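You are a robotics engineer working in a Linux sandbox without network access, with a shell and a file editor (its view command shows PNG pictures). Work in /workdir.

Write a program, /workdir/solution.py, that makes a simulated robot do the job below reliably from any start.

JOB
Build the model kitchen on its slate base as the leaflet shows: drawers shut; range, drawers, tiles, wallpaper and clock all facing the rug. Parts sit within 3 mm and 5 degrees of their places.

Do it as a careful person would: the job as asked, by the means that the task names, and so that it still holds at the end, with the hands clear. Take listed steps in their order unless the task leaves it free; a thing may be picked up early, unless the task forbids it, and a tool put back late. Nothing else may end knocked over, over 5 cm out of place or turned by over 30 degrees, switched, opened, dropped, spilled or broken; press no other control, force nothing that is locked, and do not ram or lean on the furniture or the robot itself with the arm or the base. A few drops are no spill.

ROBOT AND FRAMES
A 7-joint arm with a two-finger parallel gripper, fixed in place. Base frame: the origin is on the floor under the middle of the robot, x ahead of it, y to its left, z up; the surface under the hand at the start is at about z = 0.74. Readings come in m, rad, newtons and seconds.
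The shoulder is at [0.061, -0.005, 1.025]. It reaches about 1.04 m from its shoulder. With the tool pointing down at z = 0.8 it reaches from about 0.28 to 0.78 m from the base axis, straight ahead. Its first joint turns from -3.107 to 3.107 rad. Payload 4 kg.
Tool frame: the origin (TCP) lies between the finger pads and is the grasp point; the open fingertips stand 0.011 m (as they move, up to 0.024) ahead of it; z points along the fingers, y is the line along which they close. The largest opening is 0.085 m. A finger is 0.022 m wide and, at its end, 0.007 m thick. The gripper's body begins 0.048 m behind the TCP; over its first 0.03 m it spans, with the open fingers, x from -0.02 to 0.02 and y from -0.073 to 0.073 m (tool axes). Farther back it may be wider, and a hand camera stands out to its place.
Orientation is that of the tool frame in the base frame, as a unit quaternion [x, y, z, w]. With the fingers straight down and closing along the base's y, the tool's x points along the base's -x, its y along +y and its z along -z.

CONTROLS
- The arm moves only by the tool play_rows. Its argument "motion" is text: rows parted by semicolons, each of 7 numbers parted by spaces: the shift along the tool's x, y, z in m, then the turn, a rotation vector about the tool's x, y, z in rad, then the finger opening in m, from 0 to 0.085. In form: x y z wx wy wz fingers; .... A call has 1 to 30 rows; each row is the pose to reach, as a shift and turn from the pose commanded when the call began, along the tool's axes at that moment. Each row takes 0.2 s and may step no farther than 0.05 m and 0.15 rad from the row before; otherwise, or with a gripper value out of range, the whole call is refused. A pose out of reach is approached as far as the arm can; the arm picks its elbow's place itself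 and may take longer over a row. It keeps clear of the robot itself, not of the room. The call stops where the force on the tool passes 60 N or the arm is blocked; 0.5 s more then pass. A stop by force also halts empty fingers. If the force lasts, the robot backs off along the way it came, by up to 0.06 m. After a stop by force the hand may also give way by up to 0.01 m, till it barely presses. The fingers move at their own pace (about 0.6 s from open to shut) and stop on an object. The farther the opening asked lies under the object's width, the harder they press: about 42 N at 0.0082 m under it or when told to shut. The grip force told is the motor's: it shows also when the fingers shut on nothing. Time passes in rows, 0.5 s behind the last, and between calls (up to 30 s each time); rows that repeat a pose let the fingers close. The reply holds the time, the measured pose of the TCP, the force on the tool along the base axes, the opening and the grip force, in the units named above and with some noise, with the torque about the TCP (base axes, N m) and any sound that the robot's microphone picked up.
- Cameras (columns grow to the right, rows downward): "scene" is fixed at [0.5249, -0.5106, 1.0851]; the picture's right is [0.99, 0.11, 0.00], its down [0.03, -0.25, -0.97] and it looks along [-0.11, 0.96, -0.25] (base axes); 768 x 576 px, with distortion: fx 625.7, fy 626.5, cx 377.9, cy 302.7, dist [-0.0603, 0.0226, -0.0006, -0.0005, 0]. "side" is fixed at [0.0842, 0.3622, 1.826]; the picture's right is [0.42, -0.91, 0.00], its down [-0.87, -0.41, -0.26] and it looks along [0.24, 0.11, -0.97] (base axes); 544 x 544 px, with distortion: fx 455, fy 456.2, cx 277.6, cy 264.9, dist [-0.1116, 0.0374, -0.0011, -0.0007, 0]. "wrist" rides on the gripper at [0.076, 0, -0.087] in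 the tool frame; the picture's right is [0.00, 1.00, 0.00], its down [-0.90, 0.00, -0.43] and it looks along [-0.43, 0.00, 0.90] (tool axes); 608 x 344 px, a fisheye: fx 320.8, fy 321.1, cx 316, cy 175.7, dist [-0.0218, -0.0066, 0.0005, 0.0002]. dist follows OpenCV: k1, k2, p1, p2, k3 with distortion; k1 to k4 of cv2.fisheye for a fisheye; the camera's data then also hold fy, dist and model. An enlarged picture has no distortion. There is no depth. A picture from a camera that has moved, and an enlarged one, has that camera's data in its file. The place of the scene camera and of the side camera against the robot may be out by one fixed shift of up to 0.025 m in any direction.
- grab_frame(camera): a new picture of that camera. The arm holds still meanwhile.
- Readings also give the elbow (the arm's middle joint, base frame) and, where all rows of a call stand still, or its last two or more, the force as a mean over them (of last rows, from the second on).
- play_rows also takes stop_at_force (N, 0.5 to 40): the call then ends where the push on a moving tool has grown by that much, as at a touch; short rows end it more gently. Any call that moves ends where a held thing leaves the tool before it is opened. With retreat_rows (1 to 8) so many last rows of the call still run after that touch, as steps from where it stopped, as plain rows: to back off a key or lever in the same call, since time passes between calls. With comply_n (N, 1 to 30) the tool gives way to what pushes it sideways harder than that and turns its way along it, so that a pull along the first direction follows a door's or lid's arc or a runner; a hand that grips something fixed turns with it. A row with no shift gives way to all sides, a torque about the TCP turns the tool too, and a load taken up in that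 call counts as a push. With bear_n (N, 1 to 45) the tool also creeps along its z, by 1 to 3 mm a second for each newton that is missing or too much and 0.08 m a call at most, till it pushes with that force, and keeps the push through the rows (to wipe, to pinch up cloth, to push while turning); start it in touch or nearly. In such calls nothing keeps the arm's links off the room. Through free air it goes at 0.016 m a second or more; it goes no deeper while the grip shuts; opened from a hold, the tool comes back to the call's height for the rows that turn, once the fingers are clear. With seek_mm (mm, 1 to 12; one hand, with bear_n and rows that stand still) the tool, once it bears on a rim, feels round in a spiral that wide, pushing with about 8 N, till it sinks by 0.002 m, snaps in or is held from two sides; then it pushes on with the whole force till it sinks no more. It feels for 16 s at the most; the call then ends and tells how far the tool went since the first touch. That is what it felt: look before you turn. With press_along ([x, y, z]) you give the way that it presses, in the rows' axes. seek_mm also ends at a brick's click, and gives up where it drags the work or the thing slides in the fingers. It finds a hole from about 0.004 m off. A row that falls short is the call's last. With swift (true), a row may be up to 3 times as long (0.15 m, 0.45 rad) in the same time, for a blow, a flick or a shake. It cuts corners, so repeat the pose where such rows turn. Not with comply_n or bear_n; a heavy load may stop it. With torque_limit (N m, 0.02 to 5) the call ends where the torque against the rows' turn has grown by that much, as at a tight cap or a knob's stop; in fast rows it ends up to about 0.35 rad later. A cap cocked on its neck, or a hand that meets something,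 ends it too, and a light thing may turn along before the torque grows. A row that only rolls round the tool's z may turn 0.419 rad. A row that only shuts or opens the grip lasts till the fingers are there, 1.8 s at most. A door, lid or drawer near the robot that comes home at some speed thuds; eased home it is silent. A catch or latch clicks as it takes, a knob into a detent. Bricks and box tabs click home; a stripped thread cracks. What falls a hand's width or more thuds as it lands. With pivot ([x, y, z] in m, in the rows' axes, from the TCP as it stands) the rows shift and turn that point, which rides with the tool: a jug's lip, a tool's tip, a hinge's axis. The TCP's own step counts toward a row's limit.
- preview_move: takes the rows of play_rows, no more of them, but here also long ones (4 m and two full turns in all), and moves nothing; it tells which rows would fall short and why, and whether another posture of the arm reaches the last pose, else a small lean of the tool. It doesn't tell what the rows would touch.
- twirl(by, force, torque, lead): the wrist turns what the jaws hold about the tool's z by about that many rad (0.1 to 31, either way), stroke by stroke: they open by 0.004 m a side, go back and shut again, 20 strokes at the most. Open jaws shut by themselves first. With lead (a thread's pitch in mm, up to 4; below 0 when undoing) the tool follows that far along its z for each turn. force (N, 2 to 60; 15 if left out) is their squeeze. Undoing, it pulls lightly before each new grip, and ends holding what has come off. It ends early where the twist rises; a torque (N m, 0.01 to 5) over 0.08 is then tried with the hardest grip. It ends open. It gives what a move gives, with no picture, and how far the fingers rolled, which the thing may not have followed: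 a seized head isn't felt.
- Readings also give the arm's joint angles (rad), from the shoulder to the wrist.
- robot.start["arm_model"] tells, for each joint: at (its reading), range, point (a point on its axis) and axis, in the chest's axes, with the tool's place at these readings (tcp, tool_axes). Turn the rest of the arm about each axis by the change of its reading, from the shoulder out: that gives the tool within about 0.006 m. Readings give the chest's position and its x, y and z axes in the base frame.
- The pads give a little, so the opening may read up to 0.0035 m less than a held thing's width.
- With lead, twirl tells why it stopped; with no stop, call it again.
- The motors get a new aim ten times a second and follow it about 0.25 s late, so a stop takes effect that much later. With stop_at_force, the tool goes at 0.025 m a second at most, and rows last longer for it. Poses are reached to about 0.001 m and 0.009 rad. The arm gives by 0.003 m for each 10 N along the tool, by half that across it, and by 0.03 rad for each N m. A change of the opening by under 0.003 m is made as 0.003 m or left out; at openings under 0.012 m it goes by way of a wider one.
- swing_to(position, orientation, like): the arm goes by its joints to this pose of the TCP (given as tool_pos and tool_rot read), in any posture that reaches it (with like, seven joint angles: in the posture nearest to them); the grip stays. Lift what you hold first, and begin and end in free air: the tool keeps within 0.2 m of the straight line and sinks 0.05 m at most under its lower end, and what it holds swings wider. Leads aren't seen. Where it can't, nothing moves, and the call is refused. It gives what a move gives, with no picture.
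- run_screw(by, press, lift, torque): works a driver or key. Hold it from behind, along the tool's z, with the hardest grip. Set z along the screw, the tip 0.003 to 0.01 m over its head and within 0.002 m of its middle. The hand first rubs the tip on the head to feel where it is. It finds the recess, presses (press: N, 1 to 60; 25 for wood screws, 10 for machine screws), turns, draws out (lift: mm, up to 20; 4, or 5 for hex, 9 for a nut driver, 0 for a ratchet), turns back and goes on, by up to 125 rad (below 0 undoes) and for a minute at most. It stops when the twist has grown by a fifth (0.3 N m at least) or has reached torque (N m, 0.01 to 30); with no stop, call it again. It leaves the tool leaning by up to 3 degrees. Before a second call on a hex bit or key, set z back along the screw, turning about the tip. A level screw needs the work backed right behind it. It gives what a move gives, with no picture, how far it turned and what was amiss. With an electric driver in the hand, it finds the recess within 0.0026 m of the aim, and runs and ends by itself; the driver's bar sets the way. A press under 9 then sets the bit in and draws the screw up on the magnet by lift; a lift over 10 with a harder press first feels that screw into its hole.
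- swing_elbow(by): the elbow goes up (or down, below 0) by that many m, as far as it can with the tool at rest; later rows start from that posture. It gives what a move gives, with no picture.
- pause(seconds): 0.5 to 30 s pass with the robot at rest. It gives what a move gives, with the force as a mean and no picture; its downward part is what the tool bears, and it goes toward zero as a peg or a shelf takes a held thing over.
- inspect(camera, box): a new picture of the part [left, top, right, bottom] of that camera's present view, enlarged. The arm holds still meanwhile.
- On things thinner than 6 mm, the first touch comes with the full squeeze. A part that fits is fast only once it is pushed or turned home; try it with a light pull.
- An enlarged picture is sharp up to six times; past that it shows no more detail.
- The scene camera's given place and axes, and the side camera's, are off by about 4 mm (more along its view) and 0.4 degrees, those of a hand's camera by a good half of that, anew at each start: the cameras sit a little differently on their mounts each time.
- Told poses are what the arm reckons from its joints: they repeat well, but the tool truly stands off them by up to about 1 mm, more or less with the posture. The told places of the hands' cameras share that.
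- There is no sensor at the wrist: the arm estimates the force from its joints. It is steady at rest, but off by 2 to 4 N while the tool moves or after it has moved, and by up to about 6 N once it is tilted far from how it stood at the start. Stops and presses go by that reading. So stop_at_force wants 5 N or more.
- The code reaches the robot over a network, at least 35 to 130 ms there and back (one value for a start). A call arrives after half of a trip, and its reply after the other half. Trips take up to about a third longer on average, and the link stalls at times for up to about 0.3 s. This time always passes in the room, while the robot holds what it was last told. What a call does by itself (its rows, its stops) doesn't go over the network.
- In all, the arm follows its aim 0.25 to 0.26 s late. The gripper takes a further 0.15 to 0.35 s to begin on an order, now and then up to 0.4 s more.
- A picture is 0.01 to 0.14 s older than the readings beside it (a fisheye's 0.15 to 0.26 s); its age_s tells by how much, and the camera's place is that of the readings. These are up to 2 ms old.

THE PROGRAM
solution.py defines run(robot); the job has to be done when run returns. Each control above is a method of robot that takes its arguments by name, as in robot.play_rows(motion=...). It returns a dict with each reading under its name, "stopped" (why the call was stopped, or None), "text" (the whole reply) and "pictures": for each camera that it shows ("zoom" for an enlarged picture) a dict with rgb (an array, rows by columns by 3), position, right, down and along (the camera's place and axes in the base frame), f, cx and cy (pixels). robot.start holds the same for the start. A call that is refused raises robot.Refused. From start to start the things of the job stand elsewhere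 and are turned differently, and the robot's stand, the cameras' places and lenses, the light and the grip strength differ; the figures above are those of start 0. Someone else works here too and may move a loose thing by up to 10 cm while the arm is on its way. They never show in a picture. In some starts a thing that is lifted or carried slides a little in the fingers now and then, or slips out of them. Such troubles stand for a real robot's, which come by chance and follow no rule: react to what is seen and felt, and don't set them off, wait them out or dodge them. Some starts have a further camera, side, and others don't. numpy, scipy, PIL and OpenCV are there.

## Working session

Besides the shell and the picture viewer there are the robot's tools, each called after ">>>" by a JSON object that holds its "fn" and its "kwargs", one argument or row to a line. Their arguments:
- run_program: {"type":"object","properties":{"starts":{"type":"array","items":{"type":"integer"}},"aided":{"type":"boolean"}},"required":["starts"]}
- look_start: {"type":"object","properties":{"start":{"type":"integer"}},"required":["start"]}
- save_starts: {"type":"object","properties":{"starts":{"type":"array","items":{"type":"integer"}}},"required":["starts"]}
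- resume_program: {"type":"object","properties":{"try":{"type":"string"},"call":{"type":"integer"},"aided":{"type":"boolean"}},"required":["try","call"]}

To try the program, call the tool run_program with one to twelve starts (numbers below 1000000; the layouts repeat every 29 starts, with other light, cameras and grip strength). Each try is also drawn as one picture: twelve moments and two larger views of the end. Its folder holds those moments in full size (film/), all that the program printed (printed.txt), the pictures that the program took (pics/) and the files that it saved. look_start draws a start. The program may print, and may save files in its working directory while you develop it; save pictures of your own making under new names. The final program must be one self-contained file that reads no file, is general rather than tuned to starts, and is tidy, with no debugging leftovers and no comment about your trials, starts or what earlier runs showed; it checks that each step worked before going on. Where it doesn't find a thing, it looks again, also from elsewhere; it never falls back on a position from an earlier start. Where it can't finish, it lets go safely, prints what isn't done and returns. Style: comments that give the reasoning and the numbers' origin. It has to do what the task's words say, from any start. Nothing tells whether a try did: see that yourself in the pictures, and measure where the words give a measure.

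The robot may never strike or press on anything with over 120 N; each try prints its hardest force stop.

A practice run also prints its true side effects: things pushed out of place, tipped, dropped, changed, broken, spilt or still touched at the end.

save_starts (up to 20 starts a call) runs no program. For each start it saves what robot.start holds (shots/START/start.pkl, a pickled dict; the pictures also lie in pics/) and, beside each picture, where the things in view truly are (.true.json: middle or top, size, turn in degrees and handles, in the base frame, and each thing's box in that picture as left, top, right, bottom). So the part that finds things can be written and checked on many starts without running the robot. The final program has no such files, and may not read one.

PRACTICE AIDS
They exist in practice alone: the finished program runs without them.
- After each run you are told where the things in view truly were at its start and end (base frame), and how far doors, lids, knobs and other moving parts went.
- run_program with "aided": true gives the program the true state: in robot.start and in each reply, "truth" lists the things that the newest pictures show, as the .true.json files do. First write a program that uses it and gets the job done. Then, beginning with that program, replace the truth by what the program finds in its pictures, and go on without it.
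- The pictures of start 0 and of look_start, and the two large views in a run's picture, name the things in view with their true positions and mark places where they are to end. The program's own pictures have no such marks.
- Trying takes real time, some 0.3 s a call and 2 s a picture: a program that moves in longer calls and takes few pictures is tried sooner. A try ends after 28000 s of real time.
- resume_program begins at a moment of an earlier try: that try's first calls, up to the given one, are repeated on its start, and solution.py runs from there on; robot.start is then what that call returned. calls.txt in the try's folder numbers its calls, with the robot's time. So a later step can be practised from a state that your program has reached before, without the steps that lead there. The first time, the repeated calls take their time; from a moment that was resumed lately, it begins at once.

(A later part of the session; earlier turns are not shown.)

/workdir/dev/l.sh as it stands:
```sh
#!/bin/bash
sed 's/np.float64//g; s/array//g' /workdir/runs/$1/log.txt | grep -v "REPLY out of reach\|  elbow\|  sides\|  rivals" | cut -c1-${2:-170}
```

View /workdir/view/b.png

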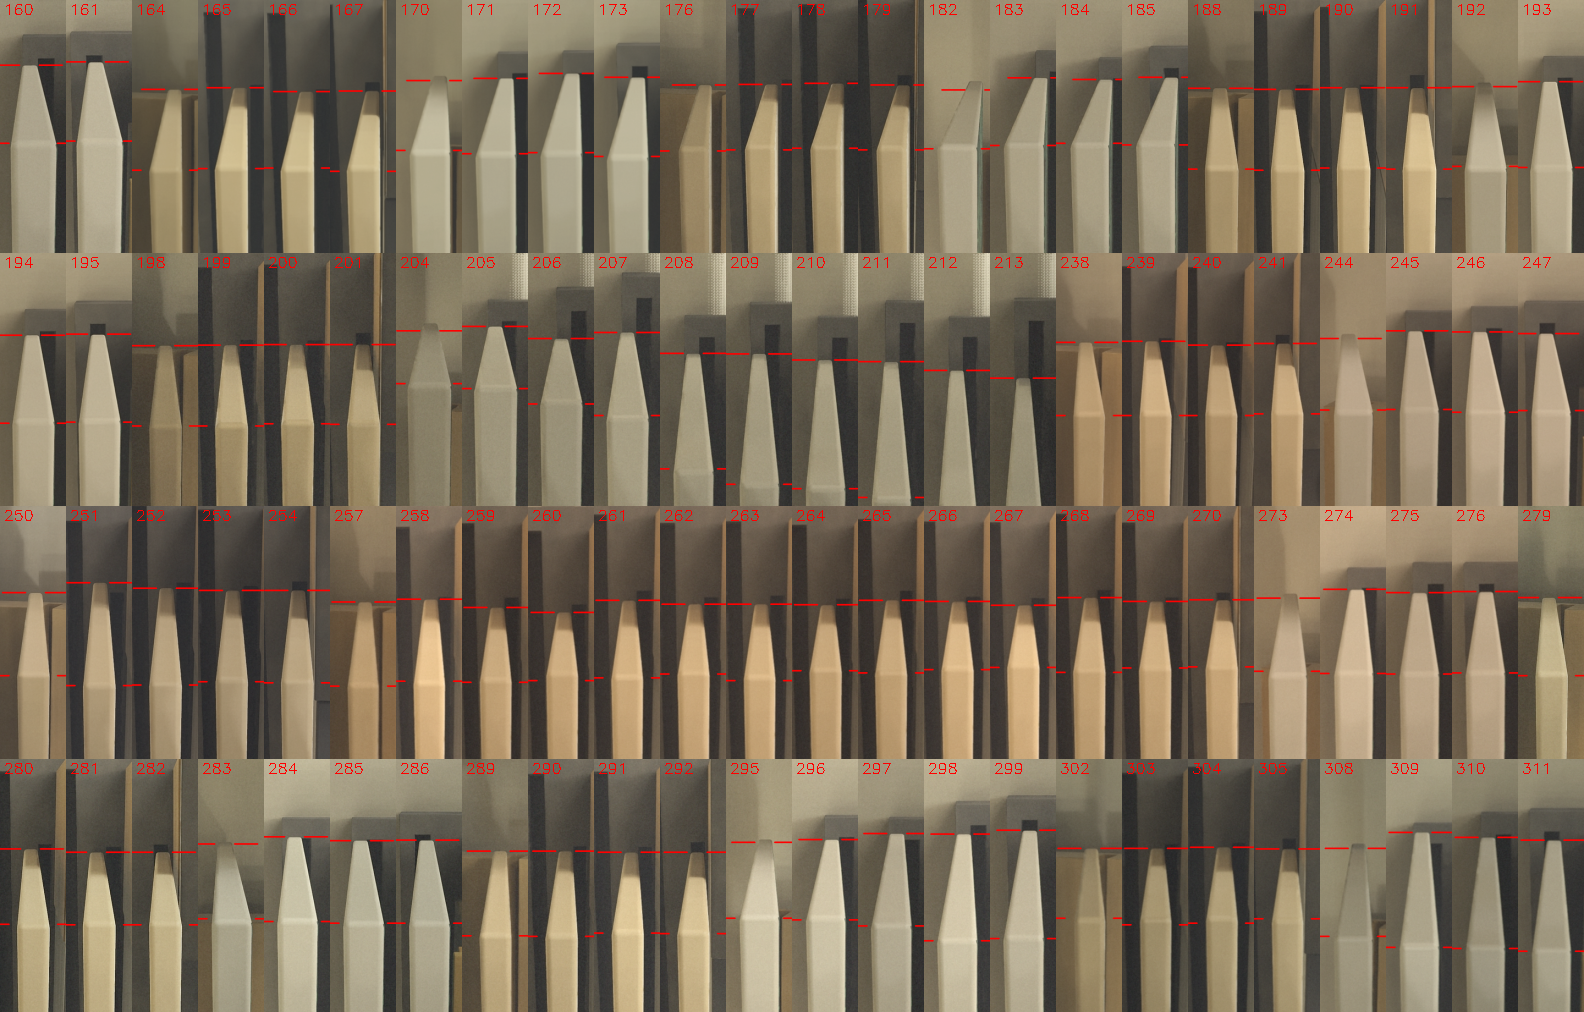

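```bash
cd /workdir; dev/l.sh 047_start4 170 | awk '/=== 15/{f=1} f' | grep -v "  model#" | grep -v "\(fit#\|audit\).* \(drawe\|workt\|hotpl\|scone\|vase\|plant\|clock\)" | grep -v "held#\|low way\|marks" | cut -c1-150 | head -150
```

```text
[1663] === 15 mantel
[1680]   fit#296 mantel 0.65 1801 [-0.05 -0.07  0.  ] 0.0 
[1680]   fit#296 mantel 0.61 1802 [ 0.04 -0.2   0.  ] 0.0 
[1680] plan mantel 1.02 [-80.     0.    26.34] [ 0.  0. -1.] 0.0398 0.0318
[1688]   fit#297 mantel 0.94 315 [ 0.08  0.19 -0.  ] 0.0 
[1688]   fit#297 mantel 0.94 315 [ 0.08  0.19 -0.  ] 0.0 
[1690]   fit#298 mantel 0.92 288 [-0.46  0.01 -0.  ] -0.0 
[1690]   fit#298 mantel 0.86 603 [-0.2   0.03 -0.  ] 0.0 
[1693]   fit#299 mantel 0.93 269 [ 0.08 -0.03 -0.  ] -0.0 
[1693]   fit#299 mantel 0.87 872 [ 0.03 -0.01 -0.  ] -0.0 
[1694]   gripped 19.1 19.8 18.6 [-0.32  0.78  0.33]
[1695]   fit#300 mantel 0.94 226 [ 0.13  0.22 -0.  ] 0.1 
[1702]   fit#302 tile panel 0.97 106 [-0.1 -0.1 -0. ] -0.1 lean 2.42
[1706]   fit#304 tile panel 0.83 464 [ 0.7  -1.02  0.  ] 0.0 lean -0.19
[1712]   feel [ 0.  0. -0.] [-0.13  0.6  -0.16] [0.7  0.79 0.68]
[1714]   ease 4 [ 0.34  1.24 -0.24] [-0.1   0.2  -0.02] [0.9  0.77 0.29]
[1716]   ease 7 [0.45 1.33 2.11] [ 0.38  0.2  -0.01] [0.98 0.91 3.52]
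[1718]   ease 9 [-0.25  1.45  4.38] [ 0.46  0.71 -0.16] [0.84 1.3  6.98]
[1718] TROUBLE the mantel stuck on its way in
[1745]   lowered [0.11 0.02 0.68] [-0.99  1.12  0.12]
[1750]   fit#309 mantel 0.92 605 [ 0.28 -0.03 -0.  ] -0.1 
[1753] === 15 mantel
[1764]   fit#311 mantel 0.92 1814 [0.06 0.08 0.  ] 0.0 
[1764]   fit#311 mantel 0.89 1813 [0.09 0.22 0.  ] 0.0 
[1764] plan mantel 0.26 [ 0.    0.   26.34] [ 0.  0. -1.] 0.0398 0.0318
[1770]   fit#312 mantel 0.95 471 [0.02 0.21 0.  ] -0.0 
[1770]   fit#312 mantel 0.95 471 [0.02 0.21 0.  ] -0.0 
[1772]   fit#313 mantel 0.95 396 [ 0.16 -0.41 -0.  ] -0.0 
[1772]   fit#313 mantel 0.91 868 [ 0.1  -0.08 -0.  ] -0.0 
[1775]   fit#314 mantel 0.96 308 [-0.49 -0.17 -0.  ] 0.0 
[1775]   fit#314 mantel 0.82 1170 [-0.09 -0.01  0.  ] 0.0 
[1776]   gripped 19.1 19.8 18.0 [-1.24  0.93 -0.62]
[1777]   fit#315 mantel 0.95 265 [-0.11 -0.28 -0.  ] 0.0 
[1800]   fit#317 tile panel 0.83 109 [-0.4   0.26 -0.  ] -0.1 lean 2.29
[1803]   fit#319 tile panel 0.78 465 [-0.62  0.7   0.  ] 0.0 lean -0.12
[1810]   feel [ 0.  0. -0.] [-0.02  0.88  1.15] [0.42 0.69 1.24]
[1812]   ease 4 [1.4  0.55 0.69] [ 0.02 -0.07  0.08] [ 2.19 -0.44  1.4 ]
[1814]   ease 7 [1.07 0.81 4.48] [0.28 0.45 0.09] [ 2.2  -0.84  5.68]
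[1814] TROUBLE the mantel stuck on its way in
[1843]   lowered [-0.19  0.36  0.53] [-1.03  0.93  2.3 ]
[1848]   fit#324 mantel 0.95 902 [ 0.11  0.44 -0.  ] 0.2 
[1851] === 15 mantel
[1863]   fit#326 mantel 0.94 1814 [-0.13  0.15  0.  ] 0.0 
[1863]   fit#326 mantel 0.91 1813 [-0.1   0.25  0.  ] 0.0 
[1863] plan mantel 0.26 [ 0.    0.   26.34] [ 0.  0. -1.] 0.0398 0.0318
[1869]   fit#327 mantel 0.95 471 [-0.08  0.05  0.  ] -0.1 
[1869]   fit#327 mantel 0.95 471 [-0.08  0.05  0.  ] -0.1 
[1871]   fit#328 mantel 0.95 400 [-0.01 -0.64 -0.  ] -0.0 
[1871]   fit#328 mantel 0.93 872 [ 0.02 -0.2  -0.  ] -0.0 
[1874]   fit#329 mantel 0.96 308 [-0.12 -0.16 -0.  ] 0.0 
[1874]   fit#329 mantel 0.93 1179 [-0.06 -0.14 -0.  ] 0.0 
[1876]   gripped 19.1 19.8 23.2 [1.38 0.45 2.3 ]
[1877]   fit#330 mantel 0.95 262 [ 0.   -0.01 -0.  ] 0.1 
[1894]   fit#332 tile panel 0.84 230 [-0.3  -0.04  0.  ] -0.0 lean -0.32
[1897]   fit#334 tile panel 0.87 463 [ 0.09  0.1  -0.  ] -0.0 lean -0.27
[1904]   feel [ 0.  0. -0.] [ 0.42  0.11 -0.38] [ 1.01  0.95 -0.19]
[1906]   ease 4 [-0.1  -0.39 -0.4 ] [0.11 0.06 0.11] [ 0.78  0.92 -0.61]
[1908]   ease 7 [-0.18 -0.22 -0.3 ] [-0.03  0.04  0.15] [ 0.74  0.94 -0.22]
[1910]   ease 9 [-0.29 -0.02 -0.1 ] [-0.08 -0.    0.15] [0.34 0.67 2.05]
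[1912]   ease 8 [ 0.4  -0.18 -0.2 ] [-0.12  0.03  0.14] [0.   0.95 1.71]
[1953]   fit#339 mantel 0.87 2689 [ 0.41 -0.62  0.02] 0.3 
[1953]   slotted#339 0.87 2689 [ 0.73 -0.15  0.02] [0.   0.   0.26]
[1953] BUILT 15 mantel [0.15 0.16 0.02] 0.1
[1953] CHECKPOINT 15 1563
[1953] === 16 plant
[1978] plan plant 0.2 [ 0.    0.   31.37] [ 0.  0. -1.] 0.039 0.031
[1991]   gripped 18.7 19.0 19.0 [0.38 1.88 0.39]
[2003]   fit#347 mantel 0.84 635 [-0.31  0.11  0.  ] 0.1 
[2006]   fit#349 mantel 0.83 1175 [-0.03 -0.11  0.  ] 0.0 
[2009]   fit#351 mantel 0.80 1705 [ 0.09 -0.   -0.  ] -0.0 
[2011]   feel [0. 0. 0.] [ 0.76 -0.57  0.04] [-1.11  1.36  2.56]
[2016] BUILT 16 plant [ 0.48 -0.58  0.04] 0.2
[2016] CHECKPOINT 16 1614
[2016] === 17 vase
[2037] plan vase 0.53 [ 0.    0.   26.18] [ 0.  0. -1.] 0.0388 0.0308
[2052]   gripped 18.7 18.8 17.6 [-0.3   1.61  0.87]
[2068]   fit#361 mantel 0.83 774 [-0.1 -0.3  0. ] -0.0 
[2071]   fit#363 mantel 0.81 1468 [ 0.15 -0.07  0.  ] -0.0 
[2074]   fit#365 mantel 0.80 2139 [-0.1 -0.   0. ] -0.0 
[2077]   feel [0. 0. 0.] [-0.01 -0.38  0.25] [-0.04  1.96  2.84]
[2082] BUILT 17 vase [ 0.24 -0.31  0.03] 0.1
[2082] CHECKPOINT 17 1667
[2082] === 18 clock
[2100] plan clock 0.35 [ 0.    0.   37.84] [ 0.  0. -1.] 0.0482 0.0402
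[2111]   gripped 27.7 28.2 17.7 [-1.72  1.1   1.9 ]
[2122]   fit#375 mantel 0.85 605 [ 0.36  0.09 -0.  ] -0.0 
[2125]   fit#377 mantel 0.81 1146 [-0.06 -0.06  0.  ] 0.0 
[2128]   fit#379 mantel 0.81 1644 [ 0.04 -0.08  0.  ] 0.0 
[2130]   feel [0. 0. 0.] [-0.39  0.    0.9 ] [0.29 0.35 3.03]
[2135] BUILT 18 clock [-0.33 -0.43  0.02] 0.6
[2135] CHECKPOINT 18 1716
[2321]   fit#391 base 0.87 7099 [-0.03 -0.05  0.  ] -0.0 
[2321]   fit#391 tile panel 0.68 279 [1.23 0.01 0.03] 0.4 lean 0.07
[2321]   fit#391 mantel 0.82 3736 [-0.21  0.33  0.  ] 0.1 
[2321] === 19 wallpaper wall
[2356]   fit#393 rack 0.81 2112 [-1.47 -1.65 -0.  ] 0.3 
[2356]   fit#393 wallpaper wall 0.90 1606 [-0.05  0.7  -0.03] -0.1 lean -2.87
[2356] plan wallpaper wall 1 0.016
[2356]   nip 1 14.999999999999998 20.0
[2371]   fit#394 rack 0.74 958 [-0.73 -0.02 -0.  ] -0.2 
[2371]   fit#394 wallpaper wall 0.89 319 [ 0.12  0.17 -0.01] 0.2 lean -3.27
[2373]   fit#395 rack 0.73 1891 [ 0.34  0.12 -0.  ] 0.1 
[2373]   fit#395 wallpaper wall 0.85 645 [-0.1  -0.19  0.01] -0.1 lean -3.26
[2378]   gripped 8.2 8.720653821241756 19.8 [-0.57  0.77  1.65]
[2381]   panel#396 0.73 155 [ 0.   -0.42  0.  ] [ 0.4  -0.76 -0.07] 7.4
[2381]   notch [ 3.13 -0.28 -1.19] [ 0.27 -0.58  0.14] [ 0.11  1.73 -0.84]
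[2385]   panel#397 0.84 133 [0.   0.2  0.02] [-0.88  0.06 -0.02] 7.0
[2385]   notch [ 0.86 -3.16 -0.19] [-0.69  0.07 -0.18] [0.99 1.27 0.58]
[2388]   touched [ 0.57 -0.65 -1.41] [ 0.8  -0.96  2.73]
[2392]   gripped 6.6 7.0 22.6 [-0.93  1.28 -1.46]
[2395]   panel#398 0.84 115 [ 0.    0.01 -0.  ] [-0.05 -0.91  0.06] 6.6
[2407]   panel#399 0.87 115 [-0.   -0.04  0.  ] [-0.09 -0.07 -0.01] 6.6
[2408]   fit#400 base 0.71 655 [-0.33  0.08  0.  ] 0.0 
[2411]   touched [0.14 1.76 3.7 ] [-0.8   2.21  8.39]
[2413]   panel#401 0.79 120 [-0. -0. -0.] [ 0.15 -3.38 -0.04] 6.6
[2415]   fit#402 base 0.69 1409 [0.07 0.01 0.  ] -0.0 
[2418]   REPLY stopped in row 4 the force on the tool changed by as much as was asked; the commanded pose now lies on the row's line, as far along as 
[2418]   short stopped in row 4: the force on the tool changed by as much as was asked; the commanded pose now lies on the row's line, as far along as
[2420]   touched [-0.73 -0.33 10.96] [ 0.47  1.72 -1.48]
[2422]   panel#403 0.97 118 [-0.    0.03 -0.  ] [-0.27  0.59  0.03] 6.6
[2425]   fit#404 base 0.72 1967 [ 0.08 -0.01  0.  ] 0.0 
[2427]   panel#405 0.96 118 [ 0.    0.01 -0.  ] [ 0.08 -0.05  0.01] 6.6
[2428]   corner [-2.46  0.12 19.58] [0.22 1.18 0.06]
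[2430]   feel [ 0.  0. -0.] [-0.02  0.69 -0.75] [-0.33  2.97 -0.88]
[2432]   ease 4 [-0.67  0.36 -0.54] [0.24 0.06 0.17] [-0.64  3.56 -1.3 ]
[2434]   ease 7 [-0.85 -0.35 -0.81] [0.06 0.02 0.07] [-0.31  2.34 -1.35]
[2436]   ease 9 [ 0.29  0.66 -0.8 ] [ 0.36 -0.17  0.1 ] [-1.16  1.72 -1.11]
[2438]   ease 16 [ 1.13  1.05 -0.9 ] [ 0.32 -0.26 -0.05] [-0.66  1.34 -0.83]
[2457]   fit#409 wallpaper wall 0.72 1731 [1.4  0.35 0.04] -0.0 lean 2.01
[2457]   slotted#409 0.72 1731 [0.75 1.24 0.04] [ 2.01  0.   -0.  ]
[2457] BUILT 19 wallpaper wall [0.75 1.24 0.04] -0.0
[2457] CHECKPOINT 19 1911
[2658]   fit#419 base 0.88 7542 [ 0.07 -0.04 -0.  ] -0.0 
[2658]   fit#419 tile panel 0.77 244 [1.02 0.2  0.03] 0.2 lean 0.05
[2658]   fit#419 mantel 0.84 3595 [ 0.26  0.06 -0.  ] 0.0 
[2658]   fit#419 wallpaper wall 0.77 2143 [0.28 0.51 0.02] 0.0 lean 2.43
[2658]   fit#419 wallpaper wall 0.77 2143 [0.06 0.05 0.  ] 0.0 lean 2.45
[2658]   audit 19 wallp 0.87 2151 [ 0.6   0.91 -1.73] [ 1.68 -0.03  0.03] best 0.77 [0.59 1.87 0.07] [ 2.45 -0.    0.04]
[2658] straighten wallpaper wall
[2884]   fit#429 base 0.85 7566 [-0.01  0.06  0.  ] 0.1 
[2884]   fit#429 tile panel 0.76 246 [0.99 0.22 0.03] 0.2 lean 0.09
[2884]   fit#429 mantel 0.83 3615 [-0.05 -0.04  0.  ] 0.0 
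[2884]   fit#429 wallpaper wall 0.75 2130 [1.6  0.77 0.06] 0.0 lean 2.77
[2884]   fit#429 wallpaper wall 0.76 2133 [0.23 0.18 0.01] -0.0 lean 2.86
[2884]   audit 19 wallp 0.85 2139 [ 0.63  0.91 -1.78] [ 2.05 -0.05  0.  ] best 0.76 [0.62 1.96 0.07] [ 2.86 -0.    0.03]
[2884] straighten wallpaper wall
[3108]   fit#439 base 0.88 7589 [-0.04 -0.04  0.  ] -0.1 
[3108]   fit#439 tile panel 0.78 247 [0.99 0.18 0.03] 0.3 lean 0.06
[3108]   fit#439 mantel 0.84 3598 [ 0.05 -0.01 -0.  ] -0.0 
[3108]   fit#439 wallpaper wall 0.76 2117 [1.5  0.7  0.05] 0.0 lean 3.07
```

```bash
cd /workdir; ls; wc -l src/*
```

```text
dev
pics
runs
shots
solution.py
src
src_045
src_046
src_047
start0
view
     8 src/0_head.txt
   182 src/a_geom.py
   161 src/b_arm.py
   313 src/c_view.py
   158 src/d_parts.py
   217 src/e_world.py
   142 src/f_find.py
   306 src/g_scout.py
   124 src/h_grasp.py
   349 src/i_hand.py
   192 src/j_build.py
   402 src/k_panel.py
   305 src/l_job.py
    15 src/m_run.py
  2874 total
[03:30] Run 045 (8 starts ALL run in parallel, 50 min; 2 cut off in take_stock - memory suspected, 3 GB). 8,11,2,3,13 complete; 6 failed (false 'mantel did not stay').
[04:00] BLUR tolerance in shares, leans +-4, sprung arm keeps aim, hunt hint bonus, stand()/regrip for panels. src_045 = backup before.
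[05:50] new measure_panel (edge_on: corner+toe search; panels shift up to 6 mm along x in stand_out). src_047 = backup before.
```

```bash
cd /workdir; cat src/j_build.py
```

```text
# ---------------------------------------------------------------- the leaflet's steps

class Place(NamedTuple):
    kind: Kind
    T: np.ndarray  # in the base's frame
    on: object  # the number of the place that it rests on; None for the base
    sink: float  # how far pegs or a slot take it in


def leaflet_places():
    places = []

    def add(kind, on, x, y, z, sink):
        places.append(Place(kind, (np.eye(4) if on is None else places[on].T) @ flat(x * MM, y * MM, z * MM), on, sink * MM))
        return len(places) - 1

    carcasses = [add(CARCASS, None, x, PEG_ROW + 2.3, 0, 7) for x in (-97, 97)]
    for carcass, shelf in itertools.product(carcasses, (9.1, 28.6, 48.1)):
        add(DRAWER, carcass, 0, -4, shelf, 43)
    for carcass in carcasses:
        add(WORKTOP, carcass, 0, -2.3, 68.6, 4.4)
    stove = add(RANGE, None, 0, PEG_ROW, 0, 7)
    for kind, x in ((SCONES, -42), (LID, 6.2), (LID, 45.2)):
        add(kind, stove, x, 0.2, 71.5, 5.3)
    tiles = add(TILES, None, 0, TILE_SLOT, -16, 16)
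    mantel = add(MANTEL, tiles, 0, 0, 122, 8)
    for kind, x, sink in ((PLANT, -64.9, 5.4), (VASE, -19.7, 5.4), (CLOCK, 60.2, 4.9)):
        add(kind, mantel, x, 0, 17.3, sink)
    add(WALL, None, 0, WALL_SLOT, -16, 16)
    return places


PLACES = leaflet_places()
NEAR_ENOUGH = 2.4 * MM, 4 * DEG  # the job allows 3 mm and 5 degrees; the rest is for the error of measuring
PEG_PLAY = 0.3 * MM  # the holes are 0.5 mm wider than the pegs on each side
DRAWER_PLAY = 1.3 * MM  # between a drawer's sides and the shelf above
PEG_TRIES = np.vstack([np.zeros((1, 3)), lathe([(1.4 * MM, 0)], sides=6)[[0, 3, 1, 4, 2, 5]]])  # a peg's point finds a hole 1.3 mm off
PUSHING_TILT, PUSHING_GAP = 30 * DEG, 0.02  # the fingertips lead, and push at two points


class Fitter(Handler):
    """Puts parts on their pegs and drawers into their carcasses."""

    def part_at(self, number):
        return self.base if number is None else next((thing for thing in self.world.things if thing.place == number), None)

    def target(self, place):
        """Where the part is to go: with what it rests on, but using the pegs' play so that errors do not add up."""
        ideal = self.base.T @ place.T
        if place.on is None:
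            return ideal
        actual = self.part_at(place.on).T @ inv(PLACES[place.on].T) @ place.T
        return moved(actual, np.clip((ideal - actual)[:3, 3] / 2, -PEG_PLAY, PEG_PLAY) * [1, 1, 0] * (place.kind is not DRAWER))

    def shift(self, thing, T):
        """Notes a new pose of a thing, and of all that is built on it."""
        for number, place in enumerate(PLACES):
            if self.part_at(number) and self.part_at(place.on) is thing:
                self.shift(self.part_at(number), T @ inv(thing.T) @ self.part_at(number).T)
        thing.T = T

    def built(self):
        return [self.part_at(number) for number in range(len(PLACES)) if self.part_at(number)]

    def fit_model(self, views, reaches=CLOSE_FIT):
        """Measures the base together with the parts that show from above and sit firmly on it."""
        firm = [thing for thing in self.built() if thing.kind in (WORKTOP, RANGE, SCONES, LID)]
        riders, others = [(thing.shape, inv(self.base.T) @ thing.T) for thing in firm], self.world.bodies(self.base, *firm)
        fit = refine(BASE.shape, self.base.T, views, reaches, level_slack(self.base.T, 2 * MM, 0.01), others, riders, BLUR)
        log(f"  model#{len(SAVED) - 1} {fit.share:.2f} {fit.length / MM:.0f}", (fit.T[:3, 3] - self.base.T[:3, 3]) / MM, f"{yaw_of(fit.T @ inv(self.base.T)) / DEG:.1f}")  # DEV
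        return fit

    def loose(self, *kinds):
        return [thing for thing in self.world.things if thing.kind in kinds and thing.place is None]

    def plan_for(self, thing, source, place, world=None):
        target, ups, world = self.target(place), [source[2, :3], EZ], world or self.world
        if place.kind is not DRAWER:
            return plan_move(world, thing, source, target, grasps(thing.kind, ups))
        # The camera has to be over the drawer's back, or else the drawer hides the carcass from it.
        out, options = -target[:3, 1], [grasp for grasp in grasps(DRAWER, ups, pinches=PINCHES[DRAWER][:1]) if grasp.G[1, 0] > 0]
        for depth in (0.029, 0.023):  # the hand lets go of it half way in
            way = np.vstack([np.outer(np.linspace(0, depth + 0.012, 4), out), STRAIGHT_UP[1:] + out * (depth + 0.012)])
            plan = plan_move(world, thing, source, moved(target, out * (place.sink - depth)), options, way)
            if plan:
                return plan
        return None

    def plan_stage(self, thing, place):
        """A move to a free spot that leaves the thing as nearly upright as can be, and handy for the next move."""
        kind, up = thing.kind, thing.T[2, :3]

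        def handy(T):
            if T[2, 2] > 0.9:
                return place is None or self.plan_for(thing, T, place)
            rests = [rest for rest in kind.rests if rest[2, 2] > T[2, 2] + 0.5]
            return any(feasible(self.world, thing, T, grasps(kind, [T[2, :3], rest[2, :3]])) for rest in rests)

        for skews in ((0,), SKEWS):
            for rest in [rest for rest in kind.rests if rest[2, 2] > up[2] - 0.3]:
                options = feasible(self.world, thing, thing.T, grasps(kind, [up, rest[2, :3]], skews))
                spots = self.free_spots(thing, rest) if options else []
                for yaw, spot in itertools.product(np.array([0, 1, -1, 2, -2, 3, -3, 4]) * np.pi / 4, spots):
                    T = pose(spot[:3, 3], turn(EZ * yaw) @ spot[:3, :3])
                    plan = plan_move(self.world, thing, thing.T, T, options)
                    if plan and handy(plan.target):
                        return plan
        return None

    def stage(self, thing, place=None):
        """Moves a loose part to a better spot; tells whether there was a way to."""
        plan = self.plan_stage(thing, place)
        if plan:
            log("stage", thing.kind.name, round(plan.cost, 2), plan.grasp.G[:3, 2], round(plan.grasp.skew / DEG), plan.source[2, :3], plan.target[2, :3])  # DEV
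            self.take(thing, plan)
            self.set_down(plan.target, plan.release)
        return bool(plan)

    def approach(self, place, seat, shifts):
        """Brings the held part to these shifts from its seat, measuring from each where its support is."""
        support, views = self.part_at(place.on), []
        self.go(moved(self.target(place) @ seat @ inv(self.hold), shifts[0]))
        for k, shift in enumerate(shifts):
            if k:
                self.steer(moved(self.target(place) @ seat, shift))
            self.check_hold()
            X = support.centre if support.shape.radius < 0.06 else self.target(place)[:3, 3]
            views.append(self.picture(X, min(support.shape.radius + 0.012, 0.1)))
            # The range's dark top hardly shows against the slate, so there the model is measured as a whole.
            anchor, fit = (self.base, self.fit_model(views)) if support.kind is RANGE else (support, self.fit(support, views))
            if fit.share < SEEN:
                raise Lost(anchor, "is not in its place", True)
            self.shift(anchor, fit.T)

    def seat(self, place, plan):
        thing, seat = self.held, inv(self.target(place)) @ plan.target
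        self.arm.tag = "seat"  # DEV
        heights = list(place.sink + np.array([0.025, 0.01, 0.004]))
        if place.kind is RANGE:  # it goes down between the worktops with 2 mm to spare, so it is lined up above them
            heights[:1] = CARCASS.shape.hi[2] + np.array([0.025, 0.012, -0.02])
        self.approach(place, seat, np.outer(heights, EZ))
        target = self.target(place) @ seat
        self.feel_in(target, place.sink, PEG_TRIES)
        self.release(plan.release)
        self.withdraw(thing, target)
        thing.T = thing.T @ inv(seat)
        if apart(thing.T, self.target(place))[0] > NEAR_ENOUGH[0]:
            raise Lost(thing, "stands beside its place", True)

    def slide_in(self, place, plan):
        drawer, carcass, out = self.held, self.part_at(place.on), -self.target(place)[:3, 1]
        depth = place.sink - apart(self.target(place), plan.target)[0]
        mouth = flat(0, -place.sink, DRAWER_PLAY / 2)
        self.arm.tag = "drawer"  # DEV
        self.approach(place, mouth, [out * 0.012 + EZ * 0.04, out * 0.012 + EZ * 0.015, out * 0.005])
        # A carcass tips too easily for the arm to feel it, so the camera watches it after each short step.
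        for inside in (0.003, 0.009, depth):
            T = self.target(place) @ mouth @ flat(0, inside, 0)
            self.steer(T, stride=0.004, stop_at_force=TOUCH)
            fit = self.fit(carcass, [self.view_of(carcass)])
            log("  inside", round(inside, 3), self.error(T) @ T[:3, :3] / MM, self.arm.force)  # DEV
            if fit.share < SEEN or apart(fit.T, carcass.T)[0] > 1.2 * MM or self.error(T) @ out > 1.5 * MM:
                raise Trouble("the drawer caught on the carcass")
        self.release(plan.release)
        self.way_back = []
        self.move([moved(self.arm.aim, out * 0.025)])
        self.push_shut(drawer, place)

    def push_shut(self, drawer, place):
        carcass, shut = self.part_at(place.on), self.target(place)
        out, z = -shut[:3, 1], turn(EX * PUSHING_TILT) @ -EZ
        R = shut[:3, :3] @ np.c_[np.cross(EX, z), EX, z]
        R = max((R, R @ turn(EZ * np.pi)), key=lambda R: R[:, 1] @ self.arm.aim[:3, 1])
        corner = fingertip(PUSHING_GAP) * R[:, 2] + PAD_WIDTH / 2 * R[:, 0] * np.sign(R[2, 0])
        front = np.array([0, DRAWER.shape.lo[1], DRAWER.shape.middle[2]])
        self.arm.grip = PUSHING_GAP
        self.move([pose(apply(drawer.T, front) + out * 0.012 - corner, R)])
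        if self.fit(drawer, [self.view_of(carcass, 0.03)]).share < SEEN:
            raise Lost(drawer, "has not stayed in the carcass", True)
        # The last 6 mm go by position: the base would slide at 6 N, before a stop could take effect.
        self.enter(pose(apply(shut, front) + out * 0.006 - corner, R), stride=0.005, stop_at_force=TOUCH)
        self.enter(pose(apply(shut, front) - out * 0.3 * MM - corner, R), stride=0.002, pressing=True)
        self.arm.pause()
        log("  pushed", apply(inv(shut), self.arm.tool[:3, 3] + corner) / MM - front / MM, self.arm.force)  # DEV
        drawer.T, views, self.way_back = shut, [], []
        for shift in (out * 0.015, out * 0.015 + EZ * 0.06):
            self.move([moved(self.arm.aim, shift)])
            views.append(self.view_of(carcass))
        self.shift(carcass, self.fit(carcass, views).T)
        drawer.T = self.fit(drawer, views).T
```

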